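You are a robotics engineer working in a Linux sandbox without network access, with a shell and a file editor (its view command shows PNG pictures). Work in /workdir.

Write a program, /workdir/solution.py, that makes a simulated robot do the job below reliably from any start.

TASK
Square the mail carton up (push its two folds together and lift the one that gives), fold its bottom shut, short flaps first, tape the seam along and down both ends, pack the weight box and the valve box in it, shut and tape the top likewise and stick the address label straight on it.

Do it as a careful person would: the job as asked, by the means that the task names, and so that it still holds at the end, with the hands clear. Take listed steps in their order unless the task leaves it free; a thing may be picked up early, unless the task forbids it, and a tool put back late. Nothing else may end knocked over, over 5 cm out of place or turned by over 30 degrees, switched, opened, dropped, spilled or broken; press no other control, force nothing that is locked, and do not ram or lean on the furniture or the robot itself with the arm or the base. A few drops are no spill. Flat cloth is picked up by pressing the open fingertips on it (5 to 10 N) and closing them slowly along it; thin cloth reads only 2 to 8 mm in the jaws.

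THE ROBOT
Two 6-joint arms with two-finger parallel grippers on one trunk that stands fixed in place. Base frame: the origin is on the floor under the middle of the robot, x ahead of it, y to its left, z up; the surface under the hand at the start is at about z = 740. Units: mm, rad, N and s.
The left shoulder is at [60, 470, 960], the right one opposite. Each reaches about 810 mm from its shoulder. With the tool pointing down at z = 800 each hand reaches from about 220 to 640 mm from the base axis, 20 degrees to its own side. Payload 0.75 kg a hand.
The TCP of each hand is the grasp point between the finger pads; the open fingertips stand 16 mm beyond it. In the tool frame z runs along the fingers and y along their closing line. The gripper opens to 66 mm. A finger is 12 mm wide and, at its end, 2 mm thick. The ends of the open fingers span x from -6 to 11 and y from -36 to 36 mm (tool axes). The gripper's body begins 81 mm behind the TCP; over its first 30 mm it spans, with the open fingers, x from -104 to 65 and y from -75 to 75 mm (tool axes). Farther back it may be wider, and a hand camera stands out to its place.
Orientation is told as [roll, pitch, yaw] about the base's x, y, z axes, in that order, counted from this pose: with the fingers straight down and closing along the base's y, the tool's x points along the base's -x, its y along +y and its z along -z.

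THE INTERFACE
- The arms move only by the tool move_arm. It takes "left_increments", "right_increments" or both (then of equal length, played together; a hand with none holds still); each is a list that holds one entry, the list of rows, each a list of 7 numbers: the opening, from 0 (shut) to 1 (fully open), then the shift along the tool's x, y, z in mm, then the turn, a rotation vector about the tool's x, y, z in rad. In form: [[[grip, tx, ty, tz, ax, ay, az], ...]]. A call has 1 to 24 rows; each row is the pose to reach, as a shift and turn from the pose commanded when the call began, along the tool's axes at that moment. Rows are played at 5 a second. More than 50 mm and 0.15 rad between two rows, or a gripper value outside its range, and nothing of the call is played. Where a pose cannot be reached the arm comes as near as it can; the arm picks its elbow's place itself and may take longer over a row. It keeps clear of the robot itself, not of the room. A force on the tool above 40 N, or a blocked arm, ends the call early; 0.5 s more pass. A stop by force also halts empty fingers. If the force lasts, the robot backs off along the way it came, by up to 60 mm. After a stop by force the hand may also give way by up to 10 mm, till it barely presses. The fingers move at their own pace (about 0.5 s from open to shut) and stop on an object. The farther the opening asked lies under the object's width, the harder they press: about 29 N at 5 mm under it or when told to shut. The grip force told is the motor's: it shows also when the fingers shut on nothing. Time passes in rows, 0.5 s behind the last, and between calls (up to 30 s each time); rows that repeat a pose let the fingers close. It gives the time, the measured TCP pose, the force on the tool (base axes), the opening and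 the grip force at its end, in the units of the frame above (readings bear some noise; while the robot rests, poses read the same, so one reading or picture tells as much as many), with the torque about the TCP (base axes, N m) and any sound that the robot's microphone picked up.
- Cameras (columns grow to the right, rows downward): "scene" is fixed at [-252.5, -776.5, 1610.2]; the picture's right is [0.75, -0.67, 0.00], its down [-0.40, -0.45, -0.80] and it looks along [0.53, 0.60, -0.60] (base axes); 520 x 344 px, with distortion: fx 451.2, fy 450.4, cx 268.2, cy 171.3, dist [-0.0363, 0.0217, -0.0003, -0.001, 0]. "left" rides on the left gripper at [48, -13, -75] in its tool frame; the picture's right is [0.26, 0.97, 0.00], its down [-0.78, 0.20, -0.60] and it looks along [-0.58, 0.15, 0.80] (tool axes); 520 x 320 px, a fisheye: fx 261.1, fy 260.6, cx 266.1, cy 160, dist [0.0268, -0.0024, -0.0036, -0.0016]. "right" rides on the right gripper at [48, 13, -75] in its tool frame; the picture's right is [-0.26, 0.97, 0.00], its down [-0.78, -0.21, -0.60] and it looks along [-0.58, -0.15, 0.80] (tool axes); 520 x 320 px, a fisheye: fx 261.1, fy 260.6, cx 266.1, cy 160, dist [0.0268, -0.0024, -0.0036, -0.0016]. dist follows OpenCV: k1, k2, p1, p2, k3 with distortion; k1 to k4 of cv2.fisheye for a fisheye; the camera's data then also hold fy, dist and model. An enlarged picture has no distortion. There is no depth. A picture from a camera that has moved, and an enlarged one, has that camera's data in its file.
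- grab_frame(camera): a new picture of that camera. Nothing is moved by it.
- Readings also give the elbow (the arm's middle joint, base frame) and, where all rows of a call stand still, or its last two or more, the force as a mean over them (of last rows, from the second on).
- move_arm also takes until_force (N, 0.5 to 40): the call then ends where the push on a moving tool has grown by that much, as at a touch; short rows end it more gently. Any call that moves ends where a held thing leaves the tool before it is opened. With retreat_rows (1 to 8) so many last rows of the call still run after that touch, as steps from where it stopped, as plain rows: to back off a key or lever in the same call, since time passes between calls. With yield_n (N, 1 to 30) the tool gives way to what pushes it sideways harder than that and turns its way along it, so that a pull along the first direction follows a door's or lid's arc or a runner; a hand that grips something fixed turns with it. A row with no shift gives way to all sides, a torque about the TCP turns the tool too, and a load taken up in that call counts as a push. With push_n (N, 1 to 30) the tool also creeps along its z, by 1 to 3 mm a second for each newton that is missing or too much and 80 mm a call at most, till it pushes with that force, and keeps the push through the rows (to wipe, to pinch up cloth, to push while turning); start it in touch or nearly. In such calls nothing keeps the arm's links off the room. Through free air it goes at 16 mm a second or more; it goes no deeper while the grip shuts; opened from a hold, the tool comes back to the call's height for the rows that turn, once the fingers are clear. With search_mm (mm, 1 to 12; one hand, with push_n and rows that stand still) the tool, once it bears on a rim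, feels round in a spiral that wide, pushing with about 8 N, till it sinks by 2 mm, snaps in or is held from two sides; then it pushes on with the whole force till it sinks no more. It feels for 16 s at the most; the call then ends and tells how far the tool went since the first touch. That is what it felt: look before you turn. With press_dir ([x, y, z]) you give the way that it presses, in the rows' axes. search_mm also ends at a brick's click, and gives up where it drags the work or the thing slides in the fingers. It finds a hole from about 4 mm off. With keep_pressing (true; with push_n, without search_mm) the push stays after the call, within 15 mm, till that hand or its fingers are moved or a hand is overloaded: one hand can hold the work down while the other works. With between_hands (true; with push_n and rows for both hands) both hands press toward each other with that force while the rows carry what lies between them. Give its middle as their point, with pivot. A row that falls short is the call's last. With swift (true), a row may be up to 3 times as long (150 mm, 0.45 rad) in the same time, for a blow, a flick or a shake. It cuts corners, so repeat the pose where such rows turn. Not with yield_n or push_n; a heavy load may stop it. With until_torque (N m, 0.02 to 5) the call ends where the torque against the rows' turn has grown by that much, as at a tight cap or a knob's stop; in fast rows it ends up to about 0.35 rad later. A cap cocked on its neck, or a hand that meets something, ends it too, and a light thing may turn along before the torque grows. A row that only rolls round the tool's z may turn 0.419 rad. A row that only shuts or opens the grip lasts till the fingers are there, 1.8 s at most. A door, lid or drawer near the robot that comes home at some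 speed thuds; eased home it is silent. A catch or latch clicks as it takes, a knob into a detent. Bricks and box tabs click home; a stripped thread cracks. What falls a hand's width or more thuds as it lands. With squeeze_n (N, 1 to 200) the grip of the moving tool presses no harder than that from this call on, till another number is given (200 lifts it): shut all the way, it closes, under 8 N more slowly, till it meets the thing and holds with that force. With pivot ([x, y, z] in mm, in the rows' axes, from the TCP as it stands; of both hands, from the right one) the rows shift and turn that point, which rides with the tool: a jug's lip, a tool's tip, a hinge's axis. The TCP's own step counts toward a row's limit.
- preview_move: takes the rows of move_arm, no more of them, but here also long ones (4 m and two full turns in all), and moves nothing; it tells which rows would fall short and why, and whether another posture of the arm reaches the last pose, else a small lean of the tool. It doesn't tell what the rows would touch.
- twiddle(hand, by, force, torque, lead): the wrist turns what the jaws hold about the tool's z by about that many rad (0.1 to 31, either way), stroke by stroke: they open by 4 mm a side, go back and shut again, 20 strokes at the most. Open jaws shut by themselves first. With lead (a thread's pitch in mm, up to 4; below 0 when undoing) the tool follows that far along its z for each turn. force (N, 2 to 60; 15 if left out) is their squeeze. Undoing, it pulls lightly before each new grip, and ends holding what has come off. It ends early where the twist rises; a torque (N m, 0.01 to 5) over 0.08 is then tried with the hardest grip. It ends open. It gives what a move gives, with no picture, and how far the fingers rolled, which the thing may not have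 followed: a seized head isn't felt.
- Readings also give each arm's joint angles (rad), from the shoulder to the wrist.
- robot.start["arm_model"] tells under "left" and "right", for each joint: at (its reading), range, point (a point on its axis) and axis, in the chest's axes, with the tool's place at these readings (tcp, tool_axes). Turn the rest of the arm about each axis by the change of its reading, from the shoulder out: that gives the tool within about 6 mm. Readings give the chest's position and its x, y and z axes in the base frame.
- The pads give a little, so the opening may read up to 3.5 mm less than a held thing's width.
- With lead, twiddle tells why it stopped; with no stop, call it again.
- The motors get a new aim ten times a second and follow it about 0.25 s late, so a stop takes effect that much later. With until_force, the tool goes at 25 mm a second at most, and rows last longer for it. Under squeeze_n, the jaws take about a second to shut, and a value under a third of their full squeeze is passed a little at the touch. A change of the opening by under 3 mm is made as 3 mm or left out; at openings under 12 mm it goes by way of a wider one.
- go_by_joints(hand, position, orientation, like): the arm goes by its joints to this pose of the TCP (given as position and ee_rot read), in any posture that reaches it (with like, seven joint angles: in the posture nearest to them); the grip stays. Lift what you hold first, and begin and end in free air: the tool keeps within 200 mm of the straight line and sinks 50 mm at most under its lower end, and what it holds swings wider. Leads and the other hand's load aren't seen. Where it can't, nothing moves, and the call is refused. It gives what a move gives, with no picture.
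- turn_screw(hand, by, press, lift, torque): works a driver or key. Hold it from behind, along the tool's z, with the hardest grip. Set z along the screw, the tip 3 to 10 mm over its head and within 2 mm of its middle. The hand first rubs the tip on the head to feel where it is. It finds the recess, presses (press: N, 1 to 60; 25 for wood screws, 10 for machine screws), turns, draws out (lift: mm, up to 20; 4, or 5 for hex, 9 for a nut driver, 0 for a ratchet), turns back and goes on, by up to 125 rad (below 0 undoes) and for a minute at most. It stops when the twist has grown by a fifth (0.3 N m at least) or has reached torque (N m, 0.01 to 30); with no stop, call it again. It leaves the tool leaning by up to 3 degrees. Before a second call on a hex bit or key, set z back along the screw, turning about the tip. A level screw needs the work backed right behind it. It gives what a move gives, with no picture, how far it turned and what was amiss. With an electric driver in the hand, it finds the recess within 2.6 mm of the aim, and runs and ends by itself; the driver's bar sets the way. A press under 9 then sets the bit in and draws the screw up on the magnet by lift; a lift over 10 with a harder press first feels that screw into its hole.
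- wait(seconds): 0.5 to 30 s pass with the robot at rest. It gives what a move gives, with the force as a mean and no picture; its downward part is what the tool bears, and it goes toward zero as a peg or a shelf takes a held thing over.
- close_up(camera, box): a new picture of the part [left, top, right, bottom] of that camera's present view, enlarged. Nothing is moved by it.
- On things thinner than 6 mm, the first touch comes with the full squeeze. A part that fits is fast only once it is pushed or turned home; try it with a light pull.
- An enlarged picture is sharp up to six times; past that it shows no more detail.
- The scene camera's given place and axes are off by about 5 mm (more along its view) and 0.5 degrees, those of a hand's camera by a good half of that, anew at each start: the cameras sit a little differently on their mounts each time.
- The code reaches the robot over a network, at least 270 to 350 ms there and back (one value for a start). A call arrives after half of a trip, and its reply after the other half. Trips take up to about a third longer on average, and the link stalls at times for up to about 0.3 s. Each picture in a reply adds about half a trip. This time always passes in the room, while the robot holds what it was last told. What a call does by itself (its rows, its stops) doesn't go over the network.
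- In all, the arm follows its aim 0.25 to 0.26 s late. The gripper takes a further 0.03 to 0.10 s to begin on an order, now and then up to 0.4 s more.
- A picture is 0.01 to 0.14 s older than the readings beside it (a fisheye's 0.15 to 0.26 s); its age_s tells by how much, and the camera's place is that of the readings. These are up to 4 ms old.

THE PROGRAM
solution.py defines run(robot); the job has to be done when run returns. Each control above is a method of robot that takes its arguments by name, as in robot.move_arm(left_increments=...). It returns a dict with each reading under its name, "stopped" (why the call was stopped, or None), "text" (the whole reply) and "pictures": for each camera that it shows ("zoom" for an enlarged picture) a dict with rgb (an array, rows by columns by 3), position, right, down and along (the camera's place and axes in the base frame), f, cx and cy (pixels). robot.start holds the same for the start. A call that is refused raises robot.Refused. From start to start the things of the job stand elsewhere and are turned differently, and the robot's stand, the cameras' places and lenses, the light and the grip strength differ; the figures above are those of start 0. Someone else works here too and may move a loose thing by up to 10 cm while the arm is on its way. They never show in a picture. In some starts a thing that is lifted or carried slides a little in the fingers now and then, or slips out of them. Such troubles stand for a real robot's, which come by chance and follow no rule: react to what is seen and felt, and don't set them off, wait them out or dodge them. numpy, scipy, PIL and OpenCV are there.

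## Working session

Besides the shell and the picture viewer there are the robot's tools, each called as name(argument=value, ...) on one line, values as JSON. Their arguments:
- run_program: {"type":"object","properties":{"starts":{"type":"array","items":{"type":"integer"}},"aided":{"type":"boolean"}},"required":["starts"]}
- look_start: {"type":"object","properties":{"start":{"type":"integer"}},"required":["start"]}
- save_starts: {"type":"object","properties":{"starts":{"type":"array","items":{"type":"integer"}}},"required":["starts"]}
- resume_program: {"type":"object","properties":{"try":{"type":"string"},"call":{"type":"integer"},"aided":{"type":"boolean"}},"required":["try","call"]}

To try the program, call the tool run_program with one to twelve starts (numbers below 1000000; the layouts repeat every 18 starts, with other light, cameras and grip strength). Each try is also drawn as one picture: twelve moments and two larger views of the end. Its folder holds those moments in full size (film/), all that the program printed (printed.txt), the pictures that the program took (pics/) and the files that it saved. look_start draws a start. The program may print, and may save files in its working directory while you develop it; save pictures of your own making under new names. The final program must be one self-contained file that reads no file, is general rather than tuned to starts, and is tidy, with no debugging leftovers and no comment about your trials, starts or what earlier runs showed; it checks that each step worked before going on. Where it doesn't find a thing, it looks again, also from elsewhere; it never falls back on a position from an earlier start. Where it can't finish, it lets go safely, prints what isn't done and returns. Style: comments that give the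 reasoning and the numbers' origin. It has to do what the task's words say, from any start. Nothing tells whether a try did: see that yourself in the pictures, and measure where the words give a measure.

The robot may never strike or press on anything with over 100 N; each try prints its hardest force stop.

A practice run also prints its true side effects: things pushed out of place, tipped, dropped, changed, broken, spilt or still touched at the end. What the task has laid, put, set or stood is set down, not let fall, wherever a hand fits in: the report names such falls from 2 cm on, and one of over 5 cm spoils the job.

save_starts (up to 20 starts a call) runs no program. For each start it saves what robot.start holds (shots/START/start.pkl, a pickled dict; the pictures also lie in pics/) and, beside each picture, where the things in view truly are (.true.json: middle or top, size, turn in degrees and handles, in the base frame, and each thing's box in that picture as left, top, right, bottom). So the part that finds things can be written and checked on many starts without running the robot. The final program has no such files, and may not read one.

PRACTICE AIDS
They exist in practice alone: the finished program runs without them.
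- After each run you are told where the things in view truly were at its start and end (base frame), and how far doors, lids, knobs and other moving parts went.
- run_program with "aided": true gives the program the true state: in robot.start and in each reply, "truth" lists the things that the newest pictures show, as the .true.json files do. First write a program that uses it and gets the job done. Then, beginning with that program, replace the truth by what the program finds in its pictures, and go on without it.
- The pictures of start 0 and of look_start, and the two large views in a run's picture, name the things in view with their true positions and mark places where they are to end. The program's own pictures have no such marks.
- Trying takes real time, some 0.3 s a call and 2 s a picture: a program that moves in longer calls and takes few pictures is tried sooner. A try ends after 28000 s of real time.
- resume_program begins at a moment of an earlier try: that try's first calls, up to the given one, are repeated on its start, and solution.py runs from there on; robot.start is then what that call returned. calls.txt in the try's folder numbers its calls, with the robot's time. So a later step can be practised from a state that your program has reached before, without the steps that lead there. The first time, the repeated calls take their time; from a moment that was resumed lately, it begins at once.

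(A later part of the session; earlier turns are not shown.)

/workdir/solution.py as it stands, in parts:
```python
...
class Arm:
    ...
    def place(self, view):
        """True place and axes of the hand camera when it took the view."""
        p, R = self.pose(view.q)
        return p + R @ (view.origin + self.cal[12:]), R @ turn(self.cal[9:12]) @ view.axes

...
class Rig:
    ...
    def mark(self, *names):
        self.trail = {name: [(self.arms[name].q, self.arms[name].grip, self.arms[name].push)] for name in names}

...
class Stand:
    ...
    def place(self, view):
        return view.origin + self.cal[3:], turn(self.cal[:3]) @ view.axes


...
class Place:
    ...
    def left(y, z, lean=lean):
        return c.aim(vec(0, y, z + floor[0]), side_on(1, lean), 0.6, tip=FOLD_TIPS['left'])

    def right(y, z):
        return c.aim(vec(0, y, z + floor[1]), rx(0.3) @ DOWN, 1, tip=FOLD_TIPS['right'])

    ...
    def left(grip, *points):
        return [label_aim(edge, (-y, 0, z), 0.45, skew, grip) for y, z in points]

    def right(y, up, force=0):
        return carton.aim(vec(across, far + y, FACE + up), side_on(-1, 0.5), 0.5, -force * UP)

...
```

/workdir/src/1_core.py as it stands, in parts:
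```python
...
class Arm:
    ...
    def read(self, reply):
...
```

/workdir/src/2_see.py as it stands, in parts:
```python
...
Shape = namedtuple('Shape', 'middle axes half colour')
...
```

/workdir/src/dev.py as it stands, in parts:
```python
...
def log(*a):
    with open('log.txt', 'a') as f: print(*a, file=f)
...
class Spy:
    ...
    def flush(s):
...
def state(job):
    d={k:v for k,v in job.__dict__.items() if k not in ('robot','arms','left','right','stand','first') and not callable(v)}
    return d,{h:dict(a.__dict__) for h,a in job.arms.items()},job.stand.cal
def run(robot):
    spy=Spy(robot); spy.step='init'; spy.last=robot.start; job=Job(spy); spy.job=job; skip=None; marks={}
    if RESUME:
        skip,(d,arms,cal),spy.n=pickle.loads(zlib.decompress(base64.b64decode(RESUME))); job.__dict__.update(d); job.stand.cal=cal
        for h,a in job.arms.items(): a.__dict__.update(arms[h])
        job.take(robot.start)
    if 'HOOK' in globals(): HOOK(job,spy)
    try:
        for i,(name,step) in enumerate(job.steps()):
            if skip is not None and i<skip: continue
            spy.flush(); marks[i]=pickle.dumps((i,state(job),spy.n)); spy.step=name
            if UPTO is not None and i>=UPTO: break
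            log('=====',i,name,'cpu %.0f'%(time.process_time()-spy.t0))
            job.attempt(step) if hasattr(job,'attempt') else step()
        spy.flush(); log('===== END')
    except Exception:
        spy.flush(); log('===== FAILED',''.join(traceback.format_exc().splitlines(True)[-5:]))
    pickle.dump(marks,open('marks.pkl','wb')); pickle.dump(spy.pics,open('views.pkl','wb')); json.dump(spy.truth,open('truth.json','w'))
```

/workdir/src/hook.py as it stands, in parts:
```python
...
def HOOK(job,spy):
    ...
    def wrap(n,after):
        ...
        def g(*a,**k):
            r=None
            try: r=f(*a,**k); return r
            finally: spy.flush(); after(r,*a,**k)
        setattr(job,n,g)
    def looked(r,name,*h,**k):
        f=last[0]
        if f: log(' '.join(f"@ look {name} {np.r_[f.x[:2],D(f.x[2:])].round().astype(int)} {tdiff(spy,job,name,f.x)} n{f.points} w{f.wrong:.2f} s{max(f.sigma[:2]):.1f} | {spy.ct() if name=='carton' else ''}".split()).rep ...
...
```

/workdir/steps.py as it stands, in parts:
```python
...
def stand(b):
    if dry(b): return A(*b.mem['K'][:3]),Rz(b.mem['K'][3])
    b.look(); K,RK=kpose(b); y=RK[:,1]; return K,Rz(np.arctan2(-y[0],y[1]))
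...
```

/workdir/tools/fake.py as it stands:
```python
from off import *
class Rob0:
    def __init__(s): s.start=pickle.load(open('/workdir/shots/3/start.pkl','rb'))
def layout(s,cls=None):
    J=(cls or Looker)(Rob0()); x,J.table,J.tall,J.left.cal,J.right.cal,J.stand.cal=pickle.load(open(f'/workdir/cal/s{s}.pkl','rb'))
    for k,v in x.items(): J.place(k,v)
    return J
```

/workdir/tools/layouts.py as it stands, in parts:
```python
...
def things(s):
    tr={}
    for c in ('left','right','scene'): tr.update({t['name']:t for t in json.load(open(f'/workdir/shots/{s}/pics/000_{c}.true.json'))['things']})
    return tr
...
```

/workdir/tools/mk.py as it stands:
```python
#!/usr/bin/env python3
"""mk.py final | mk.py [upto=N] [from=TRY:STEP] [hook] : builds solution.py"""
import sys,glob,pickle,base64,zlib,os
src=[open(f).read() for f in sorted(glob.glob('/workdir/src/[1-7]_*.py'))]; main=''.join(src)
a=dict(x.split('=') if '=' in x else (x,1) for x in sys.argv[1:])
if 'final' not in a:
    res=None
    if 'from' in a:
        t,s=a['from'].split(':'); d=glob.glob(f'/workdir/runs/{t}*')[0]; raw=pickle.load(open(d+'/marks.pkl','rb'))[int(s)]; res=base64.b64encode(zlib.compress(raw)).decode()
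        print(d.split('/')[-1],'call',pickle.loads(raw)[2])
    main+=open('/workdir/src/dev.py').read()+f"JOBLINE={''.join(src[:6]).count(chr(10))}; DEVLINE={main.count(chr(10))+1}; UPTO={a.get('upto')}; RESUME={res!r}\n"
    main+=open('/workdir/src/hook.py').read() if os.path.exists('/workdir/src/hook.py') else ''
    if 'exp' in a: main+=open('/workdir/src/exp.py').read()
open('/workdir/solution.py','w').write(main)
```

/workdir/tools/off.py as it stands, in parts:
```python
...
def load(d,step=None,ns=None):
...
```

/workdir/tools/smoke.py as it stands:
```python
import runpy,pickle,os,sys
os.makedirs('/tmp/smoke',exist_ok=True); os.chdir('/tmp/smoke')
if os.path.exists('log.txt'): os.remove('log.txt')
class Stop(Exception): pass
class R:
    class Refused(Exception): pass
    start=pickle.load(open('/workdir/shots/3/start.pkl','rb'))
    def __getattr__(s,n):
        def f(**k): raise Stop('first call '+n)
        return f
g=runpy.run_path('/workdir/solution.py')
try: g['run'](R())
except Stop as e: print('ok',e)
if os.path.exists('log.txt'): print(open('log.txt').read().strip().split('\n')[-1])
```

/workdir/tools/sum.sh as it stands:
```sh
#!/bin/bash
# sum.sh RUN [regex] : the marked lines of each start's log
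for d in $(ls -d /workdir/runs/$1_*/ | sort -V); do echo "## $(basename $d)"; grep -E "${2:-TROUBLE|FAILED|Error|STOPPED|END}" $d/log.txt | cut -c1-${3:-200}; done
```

run_program(starts=[3,0,10], aided=true)

```text
start 3: the program ran to its end; ended at 106 s after 43 calls; force stops 0; side effects: none; picture: runs/070_start3/film.png
truly, at the start (base frame, mm): mail carton middle [390.0, -115.0, 742.0], turned -90.0 degrees; weight box middle [420.0, 183.0, 758.0], turned -107.0 degrees; mail carton inside top [345.0, -115.0, 828.0], turned -90.0 degrees; valve box middle [277.0, 147.0, 760.0], turned 64.0 degrees; address label middle [515.0, 130.0, 815.0], turned -90.0 degrees; mail carton left bottom flap middle [300.0, -80.0, 749.0], turned to 0.0 degrees (shut 90.0, open 0.0); label feeder middle [541.0, 130.0, 777.0], turned -90.0 degrees; mail carton front bottom flap middle [296.0, -115.0, 742.0], turned to 0.0 degrees (shut 90.0, open 0.0); mail carton left wall middle [390.0, -80.0, 749.0], turned to 2.0 degrees (shut 90.0, open 0.0); mail carton back bottom flap middle [296.0, -285.0, 752.0], turned to 0.0 degrees (shut 90.0, open 0.0); mail carton left top flap middle [480.0, -80.0, 749.0], turned to 0.0 degrees (shut 90.0, open 0.0); mail carton back wall middle [390.0, -285.0, 752.0], turned to 178.0 degrees (shut 90.0, open 0.0); mail carton front top flap middle [484.0, -115.0, 742.0], turned to 0.0 degrees (shut 90.0, open 0.0); mail carton back top flap middle [484.0, -285.0, 752.0], turned to 0.0 degrees (shut 90.0, open 0.0)
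truly, at the end (base frame, mm): mail carton middle [390.0, -115.0, 742.0], turned -90.0 degrees; weight box middle [420.0, 183.0, 758.0], turned -107.0 degrees; mail carton inside top [345.0, -115.0, 828.0], turned -90.0 degrees; valve box middle [277.0, 147.0, 760.0], turned 64.0 degrees; address label middle [515.0, 130.0, 815.0], turned -90.0 degrees; red tape gun middle [364.0, -556.0, 769.0], turned 10.0 degrees; mail carton right bottom flap middle [300.0, -320.0, 745.0], turned to -0.0 degrees (shut 90.0, open 0.0); mail carton right wall middle [390.0, -320.0, 745.0], turned to 2.0 degrees (shut 90.0, open 0.0); mail carton back bottom flap middle [296.0, -285.0, 752.0], turned to 0.0 degrees (shut 90.0, open 0.0); mail carton back wall middle [390.0, -285.0, 752.0], turned to 178.0 degrees (shut 90.0, open 0.0); mail carton back top flap middle [484.0, -285.0, 752.0], turned to 0.0 degrees (shut 90.0, open 0.0)
truly, parts that move: mail carton left bottom flap turns from 90 (shut) to 0 (open) degrees: 0 at the start, 0 to 0 on the way, 0 at the end; mail carton front bottom flap turns from 90 (shut) to 0 (open) degrees: 0 at the start, 0 to 0 on the way, 0 at the end; mail carton left wall turns from 90 (shut) to 0 (open) degrees: 2 at the start, 2 to 2 on the way, 2 at the end; mail carton back bottom flap turns from 90 (shut) to 0 (open) degrees: 0 at the start, 0 to 0 on the way, 0 at the end; mail carton left top flap turns from 90 (shut) to 0 (open) degrees: 0 at the start, 0 to 0 on the way, 0 at the end; mail carton back wall turns from 90 (shut) to 0 (open) degrees: 178 at the start, 178 to 178 on the way, 178 at the end; mail carton front top flap turns from 90 (shut) to 0 (open) degrees: 0 at the start, 0 to 0 on the way, 0 at the end; mail carton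 back top flap turns from 90 (shut) to 0 (open) degrees: 0 at the start, 0 to 0 on the way, 0 at the end

start 0: the program ran to its end; ended at 102 s after 43 calls; force stops 0; side effects: none; picture: runs/070_start0/film.png
truly, at the start (base frame, mm): mail carton middle [361.0, -46.0, 742.0], turned -85.0 degrees; weight box middle [398.0, 185.0, 758.0], turned 102.0 degrees; mail carton inside top [316.0, -50.0, 828.0], turned -85.0 degrees; valve box middle [276.0, 158.0, 760.0], turned -118.0 degrees; address label middle [548.0, 103.0, 815.0], turned -57.0 degrees; mail carton back wall middle [374.0, -216.0, 752.0], turned to 178.0 degrees (shut 90.0, open 0.0); mail carton back top flap middle [468.0, -208.0, 752.0], turned to 0.0 degrees (shut 90.0, open 0.0); mail carton right wall middle [377.0, -251.0, 745.0], turned to 2.0 degrees (shut 90.0, open 0.0); mail carton back bottom flap middle [280.0, -223.0, 752.0], turned to 0.0 degrees (shut 90.0, open 0.0); mail carton right bottom flap middle [287.0, -258.0, 745.0], turned to -0.0 degrees (shut 90.0, open 0.0); mail carton front top flap middle [454.0, -39.0, 742.0], turned to 0.0 degrees (shut 90.0, open 0.0); mail carton left wall middle [358.0, -11.0, 749.0], turned to 2.0 degrees (shut 90.0, open 0.0); mail carton front bottom flap middle [267.0, -54.0, 742.0], turned to 0.0 degrees (shut 90.0, open 0.0); mail carton left top flap middle [447.0, -4.0, 749.0], turned to 0.0 degrees (shut 90.0, open 0.0); mail carton left bottom flap middle [268.0, -19.0, 749.0], turned to 0.0 degrees (shut 90.0, open 0.0); label feeder middle [570.0, 117.0, 777.0], turned -57.0 degrees
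truly, at the end (base frame, mm): mail carton middle [361.0, -46.0, 742.0], turned -85.0 degrees; weight box middle [398.0, 185.0, 758.0], turned 102.0 degrees; mail carton inside top [316.0, -50.0, 828.0], turned -85.0 degrees; valve box middle [276.0, 158.0, 760.0], turned -118.0 degrees; address label middle [548.0, 103.0, 815.0], turned -57.0 degrees; red tape gun middle [457.0, -500.0, 769.0], turned 24.0 degrees; mail carton right bottom flap middle [287.0, -258.0, 745.0], turned to -0.0 degrees (shut 90.0, open 0.0); mail carton right wall middle [377.0, -251.0, 745.0], turned to 2.0 degrees (shut 90.0, open 0.0); mail carton back bottom flap middle [280.0, -223.0, 752.0], turned to 0.0 degrees (shut 90.0, open 0.0)
truly, parts that move: mail carton back wall turns from 90 (shut) to 0 (open) degrees: 178 at the start, 178 to 178 on the way, 178 at the end; mail carton back top flap turns from 90 (shut) to 0 (open) degrees: 0 at the start, 0 to 0 on the way, 0 at the end; mail carton right wall turns from 90 (shut) to 0 (open) degrees: 2 at the start, 2 to 2 on the way, 2 at the end; mail carton back bottom flap turns from 90 (shut) to 0 (open) degrees: 0 at the start, 0 to 0 on the way, 0 at the end; mail carton right bottom flap turns from 90 (shut) to 0 (open) degrees: -0 at the start, -0 to -0 on the way, -0 at the end; mail carton front top flap turns from 90 (shut) to 0 (open) degrees: 0 at the start, 0 to 0 on the way, 0 at the end; mail carton left wall turns from 90 (shut) to 0 (open) degrees: 2 at the start, 2 to 2 on the way, 2 at the end; mail carton front bottom flap turns from 90 (shut) to 0 (open) degrees: 0 at the start, 0 to 0 on the way, 0 at the end

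start 10: the program ran to its end; ended at 106 s after 43 calls; force stops 0; side effects: none; picture: runs/070_start10/film.png
truly, at the start (base frame, mm): weight box middle [363.0, 66.0, 758.0], turned 84.0 degrees; mail carton inside top [392.0, -174.0, 828.0], turned -112.0 degrees; valve box middle [259.0, -11.0, 760.0], turned -98.0 degrees; address label middle [487.0, 87.0, 815.0], turned -77.0 degrees; label feeder middle [512.0, 92.0, 777.0], turned -77.0 degrees; mail carton left bottom flap middle [364.0, -124.0, 749.0], turned to 0.0 degrees (shut 90.0, open 0.0); mail carton back wall middle [369.0, -348.0, 752.0], turned to 178.0 degrees (shut 90.0, open 0.0); mail carton back bottom flap middle [282.0, -312.0, 752.0], turned to 0.0 degrees (shut 90.0, open 0.0); mail carton right wall middle [355.0, -380.0, 745.0], turned to 2.0 degrees (shut 90.0, open 0.0); mail carton back top flap middle [455.0, -383.0, 752.0], turned to 0.0 degrees (shut 90.0, open 0.0); mail carton left wall middle [447.0, -158.0, 749.0], turned to 2.0 degrees (shut 90.0, open 0.0); mail carton front bottom flap middle [347.0, -155.0, 742.0], turned to 0.0 degrees (shut 90.0, open 0.0); mail carton right bottom flap middle [272.0, -346.0, 745.0], turned to -0.0 degrees (shut 90.0, open 0.0); mail carton front top flap middle [520.0, -226.0, 742.0], turned to 0.0 degrees (shut 90.0, open 0.0); mail carton right top flap middle [438.0, -414.0, 745.0], turned to -0.0 degrees (shut 90.0, open 0.0); mail carton left top flap middle [530.0, -192.0, 749.0], turned to 0.0 degrees (shut 90.0, open 0.0)
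truly, at the end (base frame, mm): mail carton middle [433.0, -191.0, 742.0], turned -112.0 degrees; weight box middle [363.0, 66.0, 758.0], turned 84.0 degrees; mail carton inside top [392.0, -174.0, 828.0], turned -112.0 degrees; valve box middle [259.0, -11.0, 760.0], turned -98.0 degrees; address label middle [487.0, 87.0, 815.0], turned -77.0 degrees; red tape gun middle [418.0, -604.0, 769.0], turned 23.0 degrees; mail carton right top flap middle [438.0, -414.0, 745.0], turned to -0.0 degrees (shut 90.0, open 0.0); mail carton right wall middle [355.0, -380.0, 745.0], turned to 2.0 degrees (shut 90.0, open 0.0); mail carton back wall middle [369.0, -348.0, 752.0], turned to 178.0 degrees (shut 90.0, open 0.0); mail carton back top flap middle [455.0, -383.0, 752.0], turned to 0.0 degrees (shut 90.0, open 0.0); mail carton right bottom flap middle [272.0, -346.0, 745.0], turned to -0.0 degrees (shut 90.0, open 0.0); mail carton back bottom flap middle [282.0, -312.0, 752.0], turned to 0.0 degrees (shut 90.0, open 0.0)
truly, parts that move: mail carton left bottom flap turns from 90 (shut) to 0 (open) degrees: 0 at the start, 0 to 0 on the way, 0 at the end; mail carton back wall turns from 90 (shut) to 0 (open) degrees: 178 at the start, 178 to 178 on the way, 178 at the end; mail carton back bottom flap turns from 90 (shut) to 0 (open) degrees: 0 at the start, 0 to 0 on the way, 0 at the end; mail carton right wall turns from 90 (shut) to 0 (open) degrees: 2 at the start, 2 to 2 on the way, 2 at the end; mail carton back top flap turns from 90 (shut) to 0 (open) degrees: 0 at the start, 0 to 0 on the way, 0 at the end; mail carton left wall turns from 90 (shut) to 0 (open) degrees: 2 at the start, 2 to 2 on the way, 2 at the end; mail carton front bottom flap turns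 from 90 (shut) to 0 (open) degrees: 0 at the start, 0 to 0 on the way, 0 at the end; mail carton right bottom flap turns from 90 (shut) to 0 (open) degrees: -0 at the start, -0 to -0 on the way, -0 at the end
```

```bash
cd /workdir && tail -12 runs/070_start3/log.txt | cut -c1-220; tools/sum.sh 070 '@|FAILED|Error'; cat runs/070_start3/printed.txt
```

```text
39 97 grab:right attempt:514
40 100 attempt:514 r[401 -601 1075] e[1 0 -5] F[-8 5 -5] g66.1 | C[390, -115, 742] y0 t0
41 100 grab:right attempt:514 | C[390, -115, 742] y0 t0 rb-0 rt-0
42 105 attempt:514 r[330 -560 1048] e[1 -1 -3] F[7 -2 5] g66.1 | C[390, -115, 742] y0 t0 bb0 bt0 rb-0 rt-0
43 105 grab:scene attempt:514
@ cal err [-3.5  0.4 -0.3] err [-1.8 -0.4  0.1] err [-2.5  1.5 -0.7] err [-3.3  0.3 -0.3] err [-4.7  0.5 -0.2]
===== FAILED Traceback (most recent call last):
  File "solution.py", line 2012, in run
    spy.flush(); marks[i]=pickle.dumps((i,state(job),spy.n)); spy.step=name
                          ~~~~~~~~~~~~^^^^^^^^^^^^^^^^^^^^^^
_pickle.PicklingError: Can't pickle <class '<run_path>.Shape'>: import of module '<run_path>' failed

## 070_start0
@ cal err [-5.  -3.2 -0.6] err [-4.  -2.  -0.5] err [-4.7 -1.1  0.3] err [-4.7 -2.4  0.1] err [-4.  -3.   0.4]
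===== FAILED Traceback (most recent call last):
_pickle.PicklingError: Can't pickle <class '<run_path>.Shape'>: import of module '<run_path>' failed
## 070_start3
@ cal err [-3.5  0.4 -0.3] err [-1.8 -0.4  0.1] err [-2.5  1.5 -0.7] err [-3.3  0.3 -0.3] err [-4.7  0.5 -0.2]
===== FAILED Traceback (most recent call last):
_pickle.PicklingError: Can't pickle <class '<run_path>.Shape'>: import of module '<run_path>' failed
## 070_start10
@ cal err [ 2.1  0.5 -0.5] err [1.3 0.  0.2] err [ 0.9 -0.1 -0.4] err [ 0.3  0.1 -0.4] err [ 2.6 -0.1  0.1]
===== FAILED Traceback (most recent call last):
_pickle.PicklingError: Can't pickle <class '<run_path>.Shape'>: import of module '<run_path>' failed
```

```bash
cd /workdir && python3 - <<'E'
s=open('src/dev.py').read()
s=s.replace("and not callable(v)}\n","and not callable(v)}\n    d['things']={k:tuple(v) for k,v in job.things.items()}\n")
s=s.replace("job.stand.cal=cal\n","job.stand.cal=cal; job.things={k:Shape(*v) for k,v in job.things.items()}\n")
open('src/dev.py','w').write(s)
E
cat tools/dry2.py; cat tools/off.py
```

```text
"""dry2.py layouts... : kinematic dry run with perfect vision"""
from fake import *
import traceback
class KRob:
    Refused=KeyError
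    def __init__(s): s.start=Rob0().start
class Dry(Job):
    n=0; rows=0
    def play(s,tracks,**o):
        s.n+=1+len(next(iter(tracks.values())))//24; s.rows+=len(next(iter(tracks.values())))
        for k,pts in enumerate(zip(*tracks.values())):
            for h,(q,g,f) in zip(tracks,pts):
                a=s.arms[h]; a.q=a.now=q; a.grip=g; a.push=f
            if k%2 and k<len(tracks[h])-1: continue
            H={h:moved(hand(h,round(a.grip,1))[0],a.p,a.R) for h,a in s.arms.items()}
            for h in tracks:
                a=s.arms[h]; o='left' if h=='right' else 'right'; P=hand(h,round(a.grip,1))[1]
                if h in s.loads and s.where[0] in 'ta': P=np.vstack([P,s.loads[h]])
                P=a.p+P@a.R.T; pts_=s.arms[o].chain(s.arms[o].q)[3]; F=np.linspace(pts_[2],pts_[3],8)
                d={'hand':distance(P,H[o]),'fore':np.linalg.norm(P[:,None]-F,axis=2).min()-35,'plat':distance(P,PLATFORM),'slack':slack(a.q),'easel':s.clearance(P,PLATFORM) }
                if d['easel']==d['plat']: del d['easel']
                if s.where=='travel': del d['slack']
                for n_,b in s.things.items():
                    if s.where=='travel' or n_!='carton' and not (n_ in BOXES and n_==s.cur) and not (n_=='tape gun' and 'gun' in s.where) and not (n_=='label' and 'label' in s.where): d[n_+('T' if s.where=='travel' else '')]=distance(P,b)
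                for n_,v in d.items():
                    key=h[0]+':'+n_
                    if v<s.worst.get(key,(6,))[0]: s.worst[key]=(v,s.where)
    def move(s,*a,**k):
        s.where=[f.name for f in traceback.extract_stack() if f.filename=='src' and f.name not in('follow','fold')][-1]; return Job.move(s,*a,**k)
    def swing(s,*a): s.where='travel'; return Job.swing(s,*a)
    def wait(s,t): s.rows+=5*t
    def view(s,c): s.rows+=5
    def close_up(s,*a): s.rows+=5
    def holds(s,*a): pass
    def holds_gun(s): pass
    def gun_held(s): return GUN_HELD
    def take_box(s,name,*a): s.cur=name; return Job.take_box(s,name,*a)
    def look(s,name,*hands,stay=()):
        x=s.x[name]; points=corners(s.model(name)(x)).reshape(-1,3); point,radius=(points.min(0)+points.max(0))/2,np.ptp(points,axis=0).max()/2
        for h in hands: s.outlook(h,point,200+radius)
        s.rows+=5*(len(hands+stay)+1); return x
    def handle(s,plan,goal,h): s.note.append('%s>%d,%d,%d'%({UPRIGHT:'U',BOTTOM_UP:'B'}[h],*goal[:2],D(goal[2])+.5)); return Job.handle(s,plan,goal,h)
    def lay_gun(s,x): s.note.append('gun%s'%(x-s.home)[:2].astype(int)); return Job.lay_gun(s,x)
    def carry(s,name,plan,goal,room): k=plan.keywords; (room<11 or k['grasp'][0] or k['grasp'][3] or s.height) and s.note.append(name[0]+'%s g%s b%d u%d r%d'%((goal*(1,1,57.3)).astype(int),','.join('%.2g'%v for v in k['grasp']),k['back'],k['up'],room)); Job.carry(s,name,plan,goal,room)
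_check=check
def check(ok,what):
    if not any(w in what for w in ('did not give','should be','did not take')): _check(ok,what)
import off; off.check=check
_sq=squaring
def squaring(x,sh,le,h=12,fl=(0,0)): off.OPT=(sh,le); return _sq(x,sh,le,h)
off.squaring=squaring
upto=int(sys.argv[1])
for L in map(int,sys.argv[2:]):
    J=layout(L,Dry); J.robot=KRob(); J.cur=None; t0=time.time()
    for h,a in J.arms.items(): a.q=a.now=REST[h]
    o=[]
    for i,(name,step) in list(enumerate(J.steps()))[1:upto]:
        J.worst={}; J.note=[]; t1=time.time()
        try: step(); err=''
        except Trouble as e: err=' TROUBLE %s @%s'%(e,[f.name for f in traceback.extract_tb(e.__traceback__)][1:-2])
        if i==3 and off.OPT[1]>.3: J.note.append(str(off.OPT))
        if i==2 and J.x['carton'][0]%25==0: J.note.append('drag%s'%(J.x['carton'][:3]*(1,1,57.3)).astype(int))
        w=' '.join(f'{k}={v:.0f}@{p}' for k,(v,p) in J.worst.items())
        if w or J.note or err: o.append(f" |{i}: {' '.join(J.note)} {w}{err}"+(' (%ds)'%(time.time()-t1) if time.time()-t1>25 else ''))
        if err: break
    print('L',L,'cpu %.0f'%(time.time()-t0),'robot %.0f s'%(J.rows/5+J.n*.9),''.join(o).replace('[ ','[').replace('  ',' '),flush=True)
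"""offline helpers: from off import *"""
import sys,glob,pickle,json,time,numpy as np
exec(compile(''.join(open(f).read() for f in sorted(glob.glob('/workdir/src/[1-7]_*.py'))),'src','exec'))
np.set_printoptions(precision=1,suppress=True,linewidth=200); D=np.degrees
def load(d,step=None,ns=None):
    d=glob.glob(f'/workdir/runs/{d}')[0]; M={'left':Arm('left'),'right':Arm('right'),'scene':Stand()}; V=[]
    for r in pickle.load(open(d+'/views.pkl','rb')):
        if step and r['step']!=step or ns and r['n'] not in ns: continue
        p=dict(r['pic']); p['rgb']=cv2.imdecode(np.frombuffer(p['rgb'],np.uint8),1); m=M[r['cam']]
        if r['cam']!='scene': m.read(r['reply'])
        for h in M: M[h].cal=r['cal'][h].copy()
        v=View(p,m); v.rgb=p['rgb']; v.truth=r['truth']; v.n=r['n']; v.cam=r['cam']; V.append(v)
    return V,M,json.load(open(d+'/truth.json'))
COL={'table':(0,110,110),'card':(190,140,80),'yellow':(255,240,0),'blue':(40,60,255),'red':(255,0,0),'white':(255,255,255)}
def classes(v):
    o=np.zeros_like(v.rgb); o[:]=110; o[v.dark]=30
    for k,c in COL.items(): o[v.mask[k]]=c
    return o
def overlay(v,bodies=(),colours=()):
    o=v.rgb.copy(); eye,axes=v.place()
    for c in colours:
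        uv,ok=v.pixels(eye+v.outline(c)[0]@axes.T*100)
        for p in uv[ok]: o[int(p[1]+.5),int(p[0]+.5)]=(255,0,255)
    for b in bodies:
        e=silhouette(b,eye); uv,ok=v.pixels(eye+edge_planes(b,eye,*e)[0]*100)
        for p in uv[ok]: cv2.circle(o,(int(p[0]+.5),int(p[1]+.5)),1,(0,0,255),-1)
    return o
def mont(ims,cols,sc=1,f='/workdir/pics/m.png'):
    ims=[cv2.resize(np.pad(i,((0,max(0,344-i.shape[0])),(0,max(0,520-i.shape[1])),(0,0)))[:344,:520],None,fx=sc,fy=sc,interpolation=cv2.INTER_AREA) for i in ims]
    ims+=[ims[0]*0]*(-len(ims)%cols); cv2.imwrite(f,np.vstack([np.hstack(ims[i:i+cols]) for i in range(0,len(ims),cols)])[...,::-1])
```

```bash
cd /workdir && python3 - <<'E'
s=open('src/dev.py').read()
s=s.replace("spy.flush(); marks[i]=pickle.dumps((i,state(job),spy.n)); spy.step=name","spy.flush(); spy.step=name\n            try: marks[i]=pickle.dumps((i,state(job),spy.n))\n            except Exception as e: log('NOMARK',e)")
open('src/dev.py','w').write(s)
s=open('src/hook.py').read()
s=s.replace("finally: spy.flush(); after(r,*a,**k)","finally:\n                spy.flush()\n                try: after(r,*a,**k)\n                except Exception as e: log('HOOKERR',n,repr(e))")
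open('src/hook.py','w').write(s)
E
python3 tools/mk.py upto=8 && python3 tools/smoke.py && cd /tmp/smoke && python3 - <<'E'
import runpy,pickle,sys
g=runpy.run_path('/workdir/solution.py')
class R: start=pickle.load(open('/workdir/shots/3/start.pkl','rb'))
J=g['Job'](R()); x,J.table,J.tall,J.left.cal,J.right.cal,J.stand.cal=pickle.load(open('/workdir/cal/s3.pkl','rb'))
for k,v in x.items(): J.place(k,v)
J.mark('left'); print(len(pickle.dumps(g['state'](J))))
E
```

```text
Stop: first call move_arm
633499
```

run_program(starts=[3,0,10], aided=true)

```text
start 3: the program ran to its end; ended at 384 s after 171 calls; force stops 3, the hardest at 44 N; side effects: none; picture: runs/071_start3/film.png
truly, at the start (base frame, mm): mail carton middle [390.0, -115.0, 742.0], turned -90.0 degrees; weight box middle [420.0, 183.0, 758.0], turned -107.0 degrees; mail carton inside top [345.0, -115.0, 828.0], turned -90.0 degrees; valve box middle [277.0, 147.0, 760.0], turned 64.0 degrees; address label middle [515.0, 130.0, 815.0], turned -90.0 degrees; mail carton left bottom flap middle [300.0, -80.0, 749.0], turned to 0.0 degrees (shut 90.0, open 0.0); label feeder middle [541.0, 130.0, 777.0], turned -90.0 degrees; mail carton front bottom flap middle [296.0, -115.0, 742.0], turned to 0.0 degrees (shut 90.0, open 0.0); mail carton left wall middle [390.0, -80.0, 749.0], turned to 2.0 degrees (shut 90.0, open 0.0); mail carton back bottom flap middle [296.0, -285.0, 752.0], turned to 0.0 degrees (shut 90.0, open 0.0); mail carton left top flap middle [480.0, -80.0, 749.0], turned to 0.0 degrees (shut 90.0, open 0.0); mail carton back wall middle [390.0, -285.0, 752.0], turned to 178.0 degrees (shut 90.0, open 0.0); mail carton front top flap middle [484.0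, -115.0, 742.0], turned to 0.0 degrees (shut 90.0, open 0.0); mail carton back top flap middle [484.0, -285.0, 752.0], turned to 0.0 degrees (shut 90.0, open 0.0)
truly, at the end (base frame, mm): mail carton middle [361.0, -106.0, 742.0], turned -90.0 degrees; weight box middle [369.0, 253.0, 758.0], turned -173.0 degrees; mail carton inside top [316.0, -106.0, 829.0], turned -90.0 degrees; valve box middle [364.0, 438.0, 760.0], turned 0.0 degrees; address label middle [515.0, 130.0, 815.0], turned -90.0 degrees; red tape gun middle [364.0, -556.0, 769.0], turned 10.0 degrees; mail carton right wall middle [361.0, -312.0, 745.0], turned to 2.0 degrees (shut 90.0, open 0.0); mail carton right bottom flap middle [272.0, -312.0, 745.0], turned to 0.0 degrees (shut 90.0, open 0.0); mail carton back wall middle [361.0, -276.0, 752.0], turned to 178.0 degrees (shut 90.0, open 0.0); mail carton back bottom flap middle [268.0, -276.0, 752.0], turned to 0.0 degrees (shut 90.0, open 0.0); mail carton back top flap middle [455.0, -276.0, 752.0], turned to 0.0 degrees (shut 90.0, open 0.0)
truly, parts that move: mail carton left bottom flap turns from 90 (shut) to 0 (open) degrees: 0 at the start, 0 to 0 on the way, 0 at the end; mail carton front bottom flap turns from 90 (shut) to 0 (open) degrees: 0 at the start, 0 to 0 on the way, -0 at the end; mail carton left wall turns from 90 (shut) to 0 (open) degrees: 2 at the start, 2 to 2 on the way, 2 at the end; mail carton back bottom flap turns from 90 (shut) to 0 (open) degrees: 0 at the start, 0 to 0 on the way, 0 at the end; mail carton left top flap turns from 90 (shut) to 0 (open) degrees: 0 at the start, 0 to 0 on the way, 0 at the end; mail carton back wall turns from 90 (shut) to 0 (open) degrees: 178 at the start, 178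 to 178 on the way, 178 at the end; mail carton front top flap turns from 90 (shut) to 0 (open) degrees: 0 at the start, 0 to 0 on the way, -0 at the end; mail carton back top flap turns from 90 (shut) to 0 (open) degrees: 0 at the start, 0 to 0 on the way, 0 at the end
Trouble: an arm was stopped on its way.
Trouble: the fold did not give.
Trouble: an arm was stopped on its way.
Trouble: an arm was stopped on its way.

start 0: the program ran to its end; ended at 774 s after 273 calls; force stops 0; side effects: none; picture: runs/071_start0/film.png
truly, at the start (base frame, mm): mail carton middle [361.0, -46.0, 742.0], turned -85.0 degrees; weight box middle [398.0, 185.0, 758.0], turned 102.0 degrees; mail carton inside top [316.0, -50.0, 828.0], turned -85.0 degrees; valve box middle [276.0, 158.0, 760.0], turned -118.0 degrees; address label middle [548.0, 103.0, 815.0], turned -57.0 degrees; mail carton back wall middle [374.0, -216.0, 752.0], turned to 178.0 degrees (shut 90.0, open 0.0); mail carton back top flap middle [468.0, -208.0, 752.0], turned to 0.0 degrees (shut 90.0, open 0.0); mail carton right wall middle [377.0, -251.0, 745.0], turned to 2.0 degrees (shut 90.0, open 0.0); mail carton back bottom flap middle [280.0, -223.0, 752.0], turned to 0.0 degrees (shut 90.0, open 0.0); mail carton right bottom flap middle [287.0, -258.0, 745.0], turned to -0.0 degrees (shut 90.0, open 0.0); mail carton front top flap middle [454.0, -39.0, 742.0], turned to 0.0 degrees (shut 90.0, open 0.0); mail carton left wall middle [358.0, -11.0, 749.0], turned to 2.0 degrees (shut 90.0, open 0.0); mail carton front bottom flap middle [267.0, -54.0, 742.0], turned to 0.0 degrees (shut 90.0, open 0.0); mail carton left top flap middle [447.0, -4.0, 749.0], turned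 to 0.0 degrees (shut 90.0, open 0.0); mail carton left bottom flap middle [268.0, -19.0, 749.0], turned to 0.0 degrees (shut 90.0, open 0.0); label feeder middle [570.0, 117.0, 777.0], turned -57.0 degrees
truly, at the end (base frame, mm): mail carton middle [349.0, -265.0, 876.0], turned -51.0 degrees; weight box middle [368.0, 235.0, 758.0], turned 180.0 degrees; mail carton inside top [416.0, -211.0, 921.0], turned -51.0 degrees; valve box middle [372.0, 457.0, 760.0], turned -89.0 degrees; address label middle [548.0, 103.0, 815.0], turned -57.0 degrees; red tape gun middle [465.0, -520.0, 769.0], turned 23.0 degrees; mail carton right bottom flap middle [469.0, -273.0, 921.0], turned to 93.4 degrees (shut 90.0, open 0.0); mail carton right wall middle [495.0, -307.0, 876.0], turned to 88.2 degrees (shut 90.0, open 0.0); mail carton front bottom flap middle [383.0, -238.0, 927.0], turned to 90.3 degrees (shut 90.0, open 0.0); mail carton front top flap middle [350.0, -264.0, 783.0], turned to 1.2 degrees (shut 90.0, open 0.0); mail carton right top flap middle [495.0, -307.0, 787.0], turned to 0.0 degrees (shut 90.0, open 0.0); mail carton back bottom flap middle [454.0, -187.0, 927.0], turned to 90.4 degrees (shut 90.0, open 0.0); mail carton left bottom flap middle [368.0, -152.0, 922.0], turned to 91.0 degrees (shut 90.0, open 0.0)
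truly, parts that move: mail carton back wall turns from 90 (shut) to 0 (open) degrees: 178 at the start, 45.6 to 178 on the way, 91.8 at the end; mail carton back top flap turns from 90 (shut) to 0 (open) degrees: 0 at the start, -0.8 to 1 on the way, -0.7 at the end; mail carton right wall turns from 90 (shut) to 0 (open) degrees: 2 at the start, 2 to 134.4 on the way, 88.2 at the end; mail carton back bottom flap turns from 90 (shut) to 0 (open) degrees: 0 at the start, 0 to 90.4 on the way, 90.4 at the end; mail carton right bottom flap turns from 90 (shut) to 0 (open) degrees: -0 at the start, -0 to 153.3 on the way, 93.4 at the end; mail carton front top flap turns from 90 (shut) to 0 (open) degrees: 0 at the start, -0.4 to 1.2 on the way, 1.2 at the end; mail carton left wall turns from 90 (shut) to 0 (open) degrees: 2 at the start, 2 to 134.4 on the way, 88.2 at the end; mail carton front bottom flap turns from 90 (shut) to 0 (open) degrees: 0 at the start, 0 to 90.3 on the way, 90.3 at the end
Trouble: the tape did not take all along.
Trouble: a place is out of reach.
Trouble: a place is out of reach.
Trouble: a place is out of reach.

start 10: the program ran to its end; ended at 498 s after 205 calls; force stops 3, the hardest at 40 N; side effects: none; picture: runs/071_start10/film.png
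truly, at the start (base frame, mm): weight box middle [363.0, 66.0, 758.0], turned 84.0 degrees; mail carton inside top [392.0, -174.0, 828.0], turned -112.0 degrees; valve box middle [259.0, -11.0, 760.0], turned -98.0 degrees; address label middle [487.0, 87.0, 815.0], turned -77.0 degrees; label feeder middle [512.0, 92.0, 777.0], turned -77.0 degrees; mail carton left bottom flap middle [364.0, -124.0, 749.0], turned to 0.0 degrees (shut 90.0, open 0.0); mail carton back wall middle [369.0, -348.0, 752.0], turned to 178.0 degrees (shut 90.0, open 0.0); mail carton back bottom flap middle [282.0, -312.0, 752.0], turned to 0.0 degrees (shut 90.0, open 0.0); mail carton right wall middle [355.0, -380.0, 745.0], turned to 2.0 degrees (shut 90.0, open 0.0); mail carton back top flap middle [455.0, -383.0, 752.0], turned to 0.0 degrees (shut 90.0, open 0.0); mail carton left wall middle [447.0, -158.0, 749.0], turned to 2.0 degrees (shut 90.0, open 0.0); mail carton front bottom flap middle [347.0, -155.0, 742.0], turned to 0.0 degrees (shut 90.0, open 0.0); mail carton right bottom flap middle [272.0, -346.0, 745.0], turned to -0.0 degrees (shut 90.0, open 0.0); mail carton front top flap middle [520.0, -226.0, 742.0], turned to 0.0 degrees (shut 90.0, open 0.0); mail carton right top flap middle [438.0, -414.0, 745.0], turned to -0.0 degrees (shut 90.0, open 0.0); mail carton left top flap middle [530.0, -192.0, 749.0], turned to 0.0 degrees (shut 90.0, open 0.0)
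truly, at the end (base frame, mm): mail carton middle [356.0, -199.0, 742.0], turned -90.0 degrees; weight box middle [365.0, 218.0, 758.0], turned 1.0 degrees; mail carton inside top [312.0, -199.0, 829.0], turned -90.0 degrees; valve box middle [297.0, 354.0, 760.0], turned 180.0 degrees; address label middle [487.0, 87.0, 815.0], turned -77.0 degrees; red tape gun middle [418.0, -604.0, 769.0], turned 23.0 degrees; mail carton right wall middle [354.0, -404.0, 745.0], turned to 2.0 degrees (shut 90.0, open 0.0); mail carton right bottom flap middle [265.0, -403.0, 745.0], turned to -0.1 degrees (shut 90.0, open 0.0); mail carton back wall middle [355.0, -369.0, 752.0], turned to 178.0 degrees (shut 90.0, open 0.0); mail carton right top flap middle [444.0, -405.0, 745.0], turned to -0.0 degrees (shut 90.0, open 0.0); mail carton back bottom flap middle [261.0, -368.0, 751.0], turned to 0.4 degrees (shut 90.0, open 0.0); mail carton back top flap middle [449.0, -370.0, 752.0], turned to 0.0 degrees (shut 90.0, open 0.0)
truly, parts that move: mail carton left bottom flap turns from 90 (shut) to 0 (open) degrees: 0 at the start, 0 to 0.3 on the way, 0.3 at the end; mail carton back wall turns from 90 (shut) to 0 (open) degrees: 178 at the start, 178 to 178 on the way, 178 at the end; mail carton back bottom flap turns from 90 (shut) to 0 (open) degrees: 0 at the start, 0 to 0.5 on the way, 0.4 at the end; mail carton right wall turns from 90 (shut) to 0 (open) degrees: 2 at the start, 2 to 2 on the way, 2 at the end; mail carton back top flap turns from 90 (shut) to 0 (open) degrees: 0 at the start, 0 to 0 on the way, 0 at the end; mail carton left wall turns from 90 (shut) to 0 (open) degrees: 2 at the start, 2 to 2 on the way, 2 at the end; mail carton front bottom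 flap turns from 90 (shut) to 0 (open) degrees: 0 at the start, 0 to 0 on the way, 0 at the end; mail carton right bottom flap turns from 90 (shut) to 0 (open) degrees: -0 at the start, -0.1 to -0 on the way, -0.1 at the end
Trouble: a finger landed on the weight box.
Trouble: the carton did not slide along.
Trouble: an arm was stopped on its way.
Trouble: an arm fell short.
Trouble: an arm was stopped on its way.
Trouble: an arm was stopped on its way.
```

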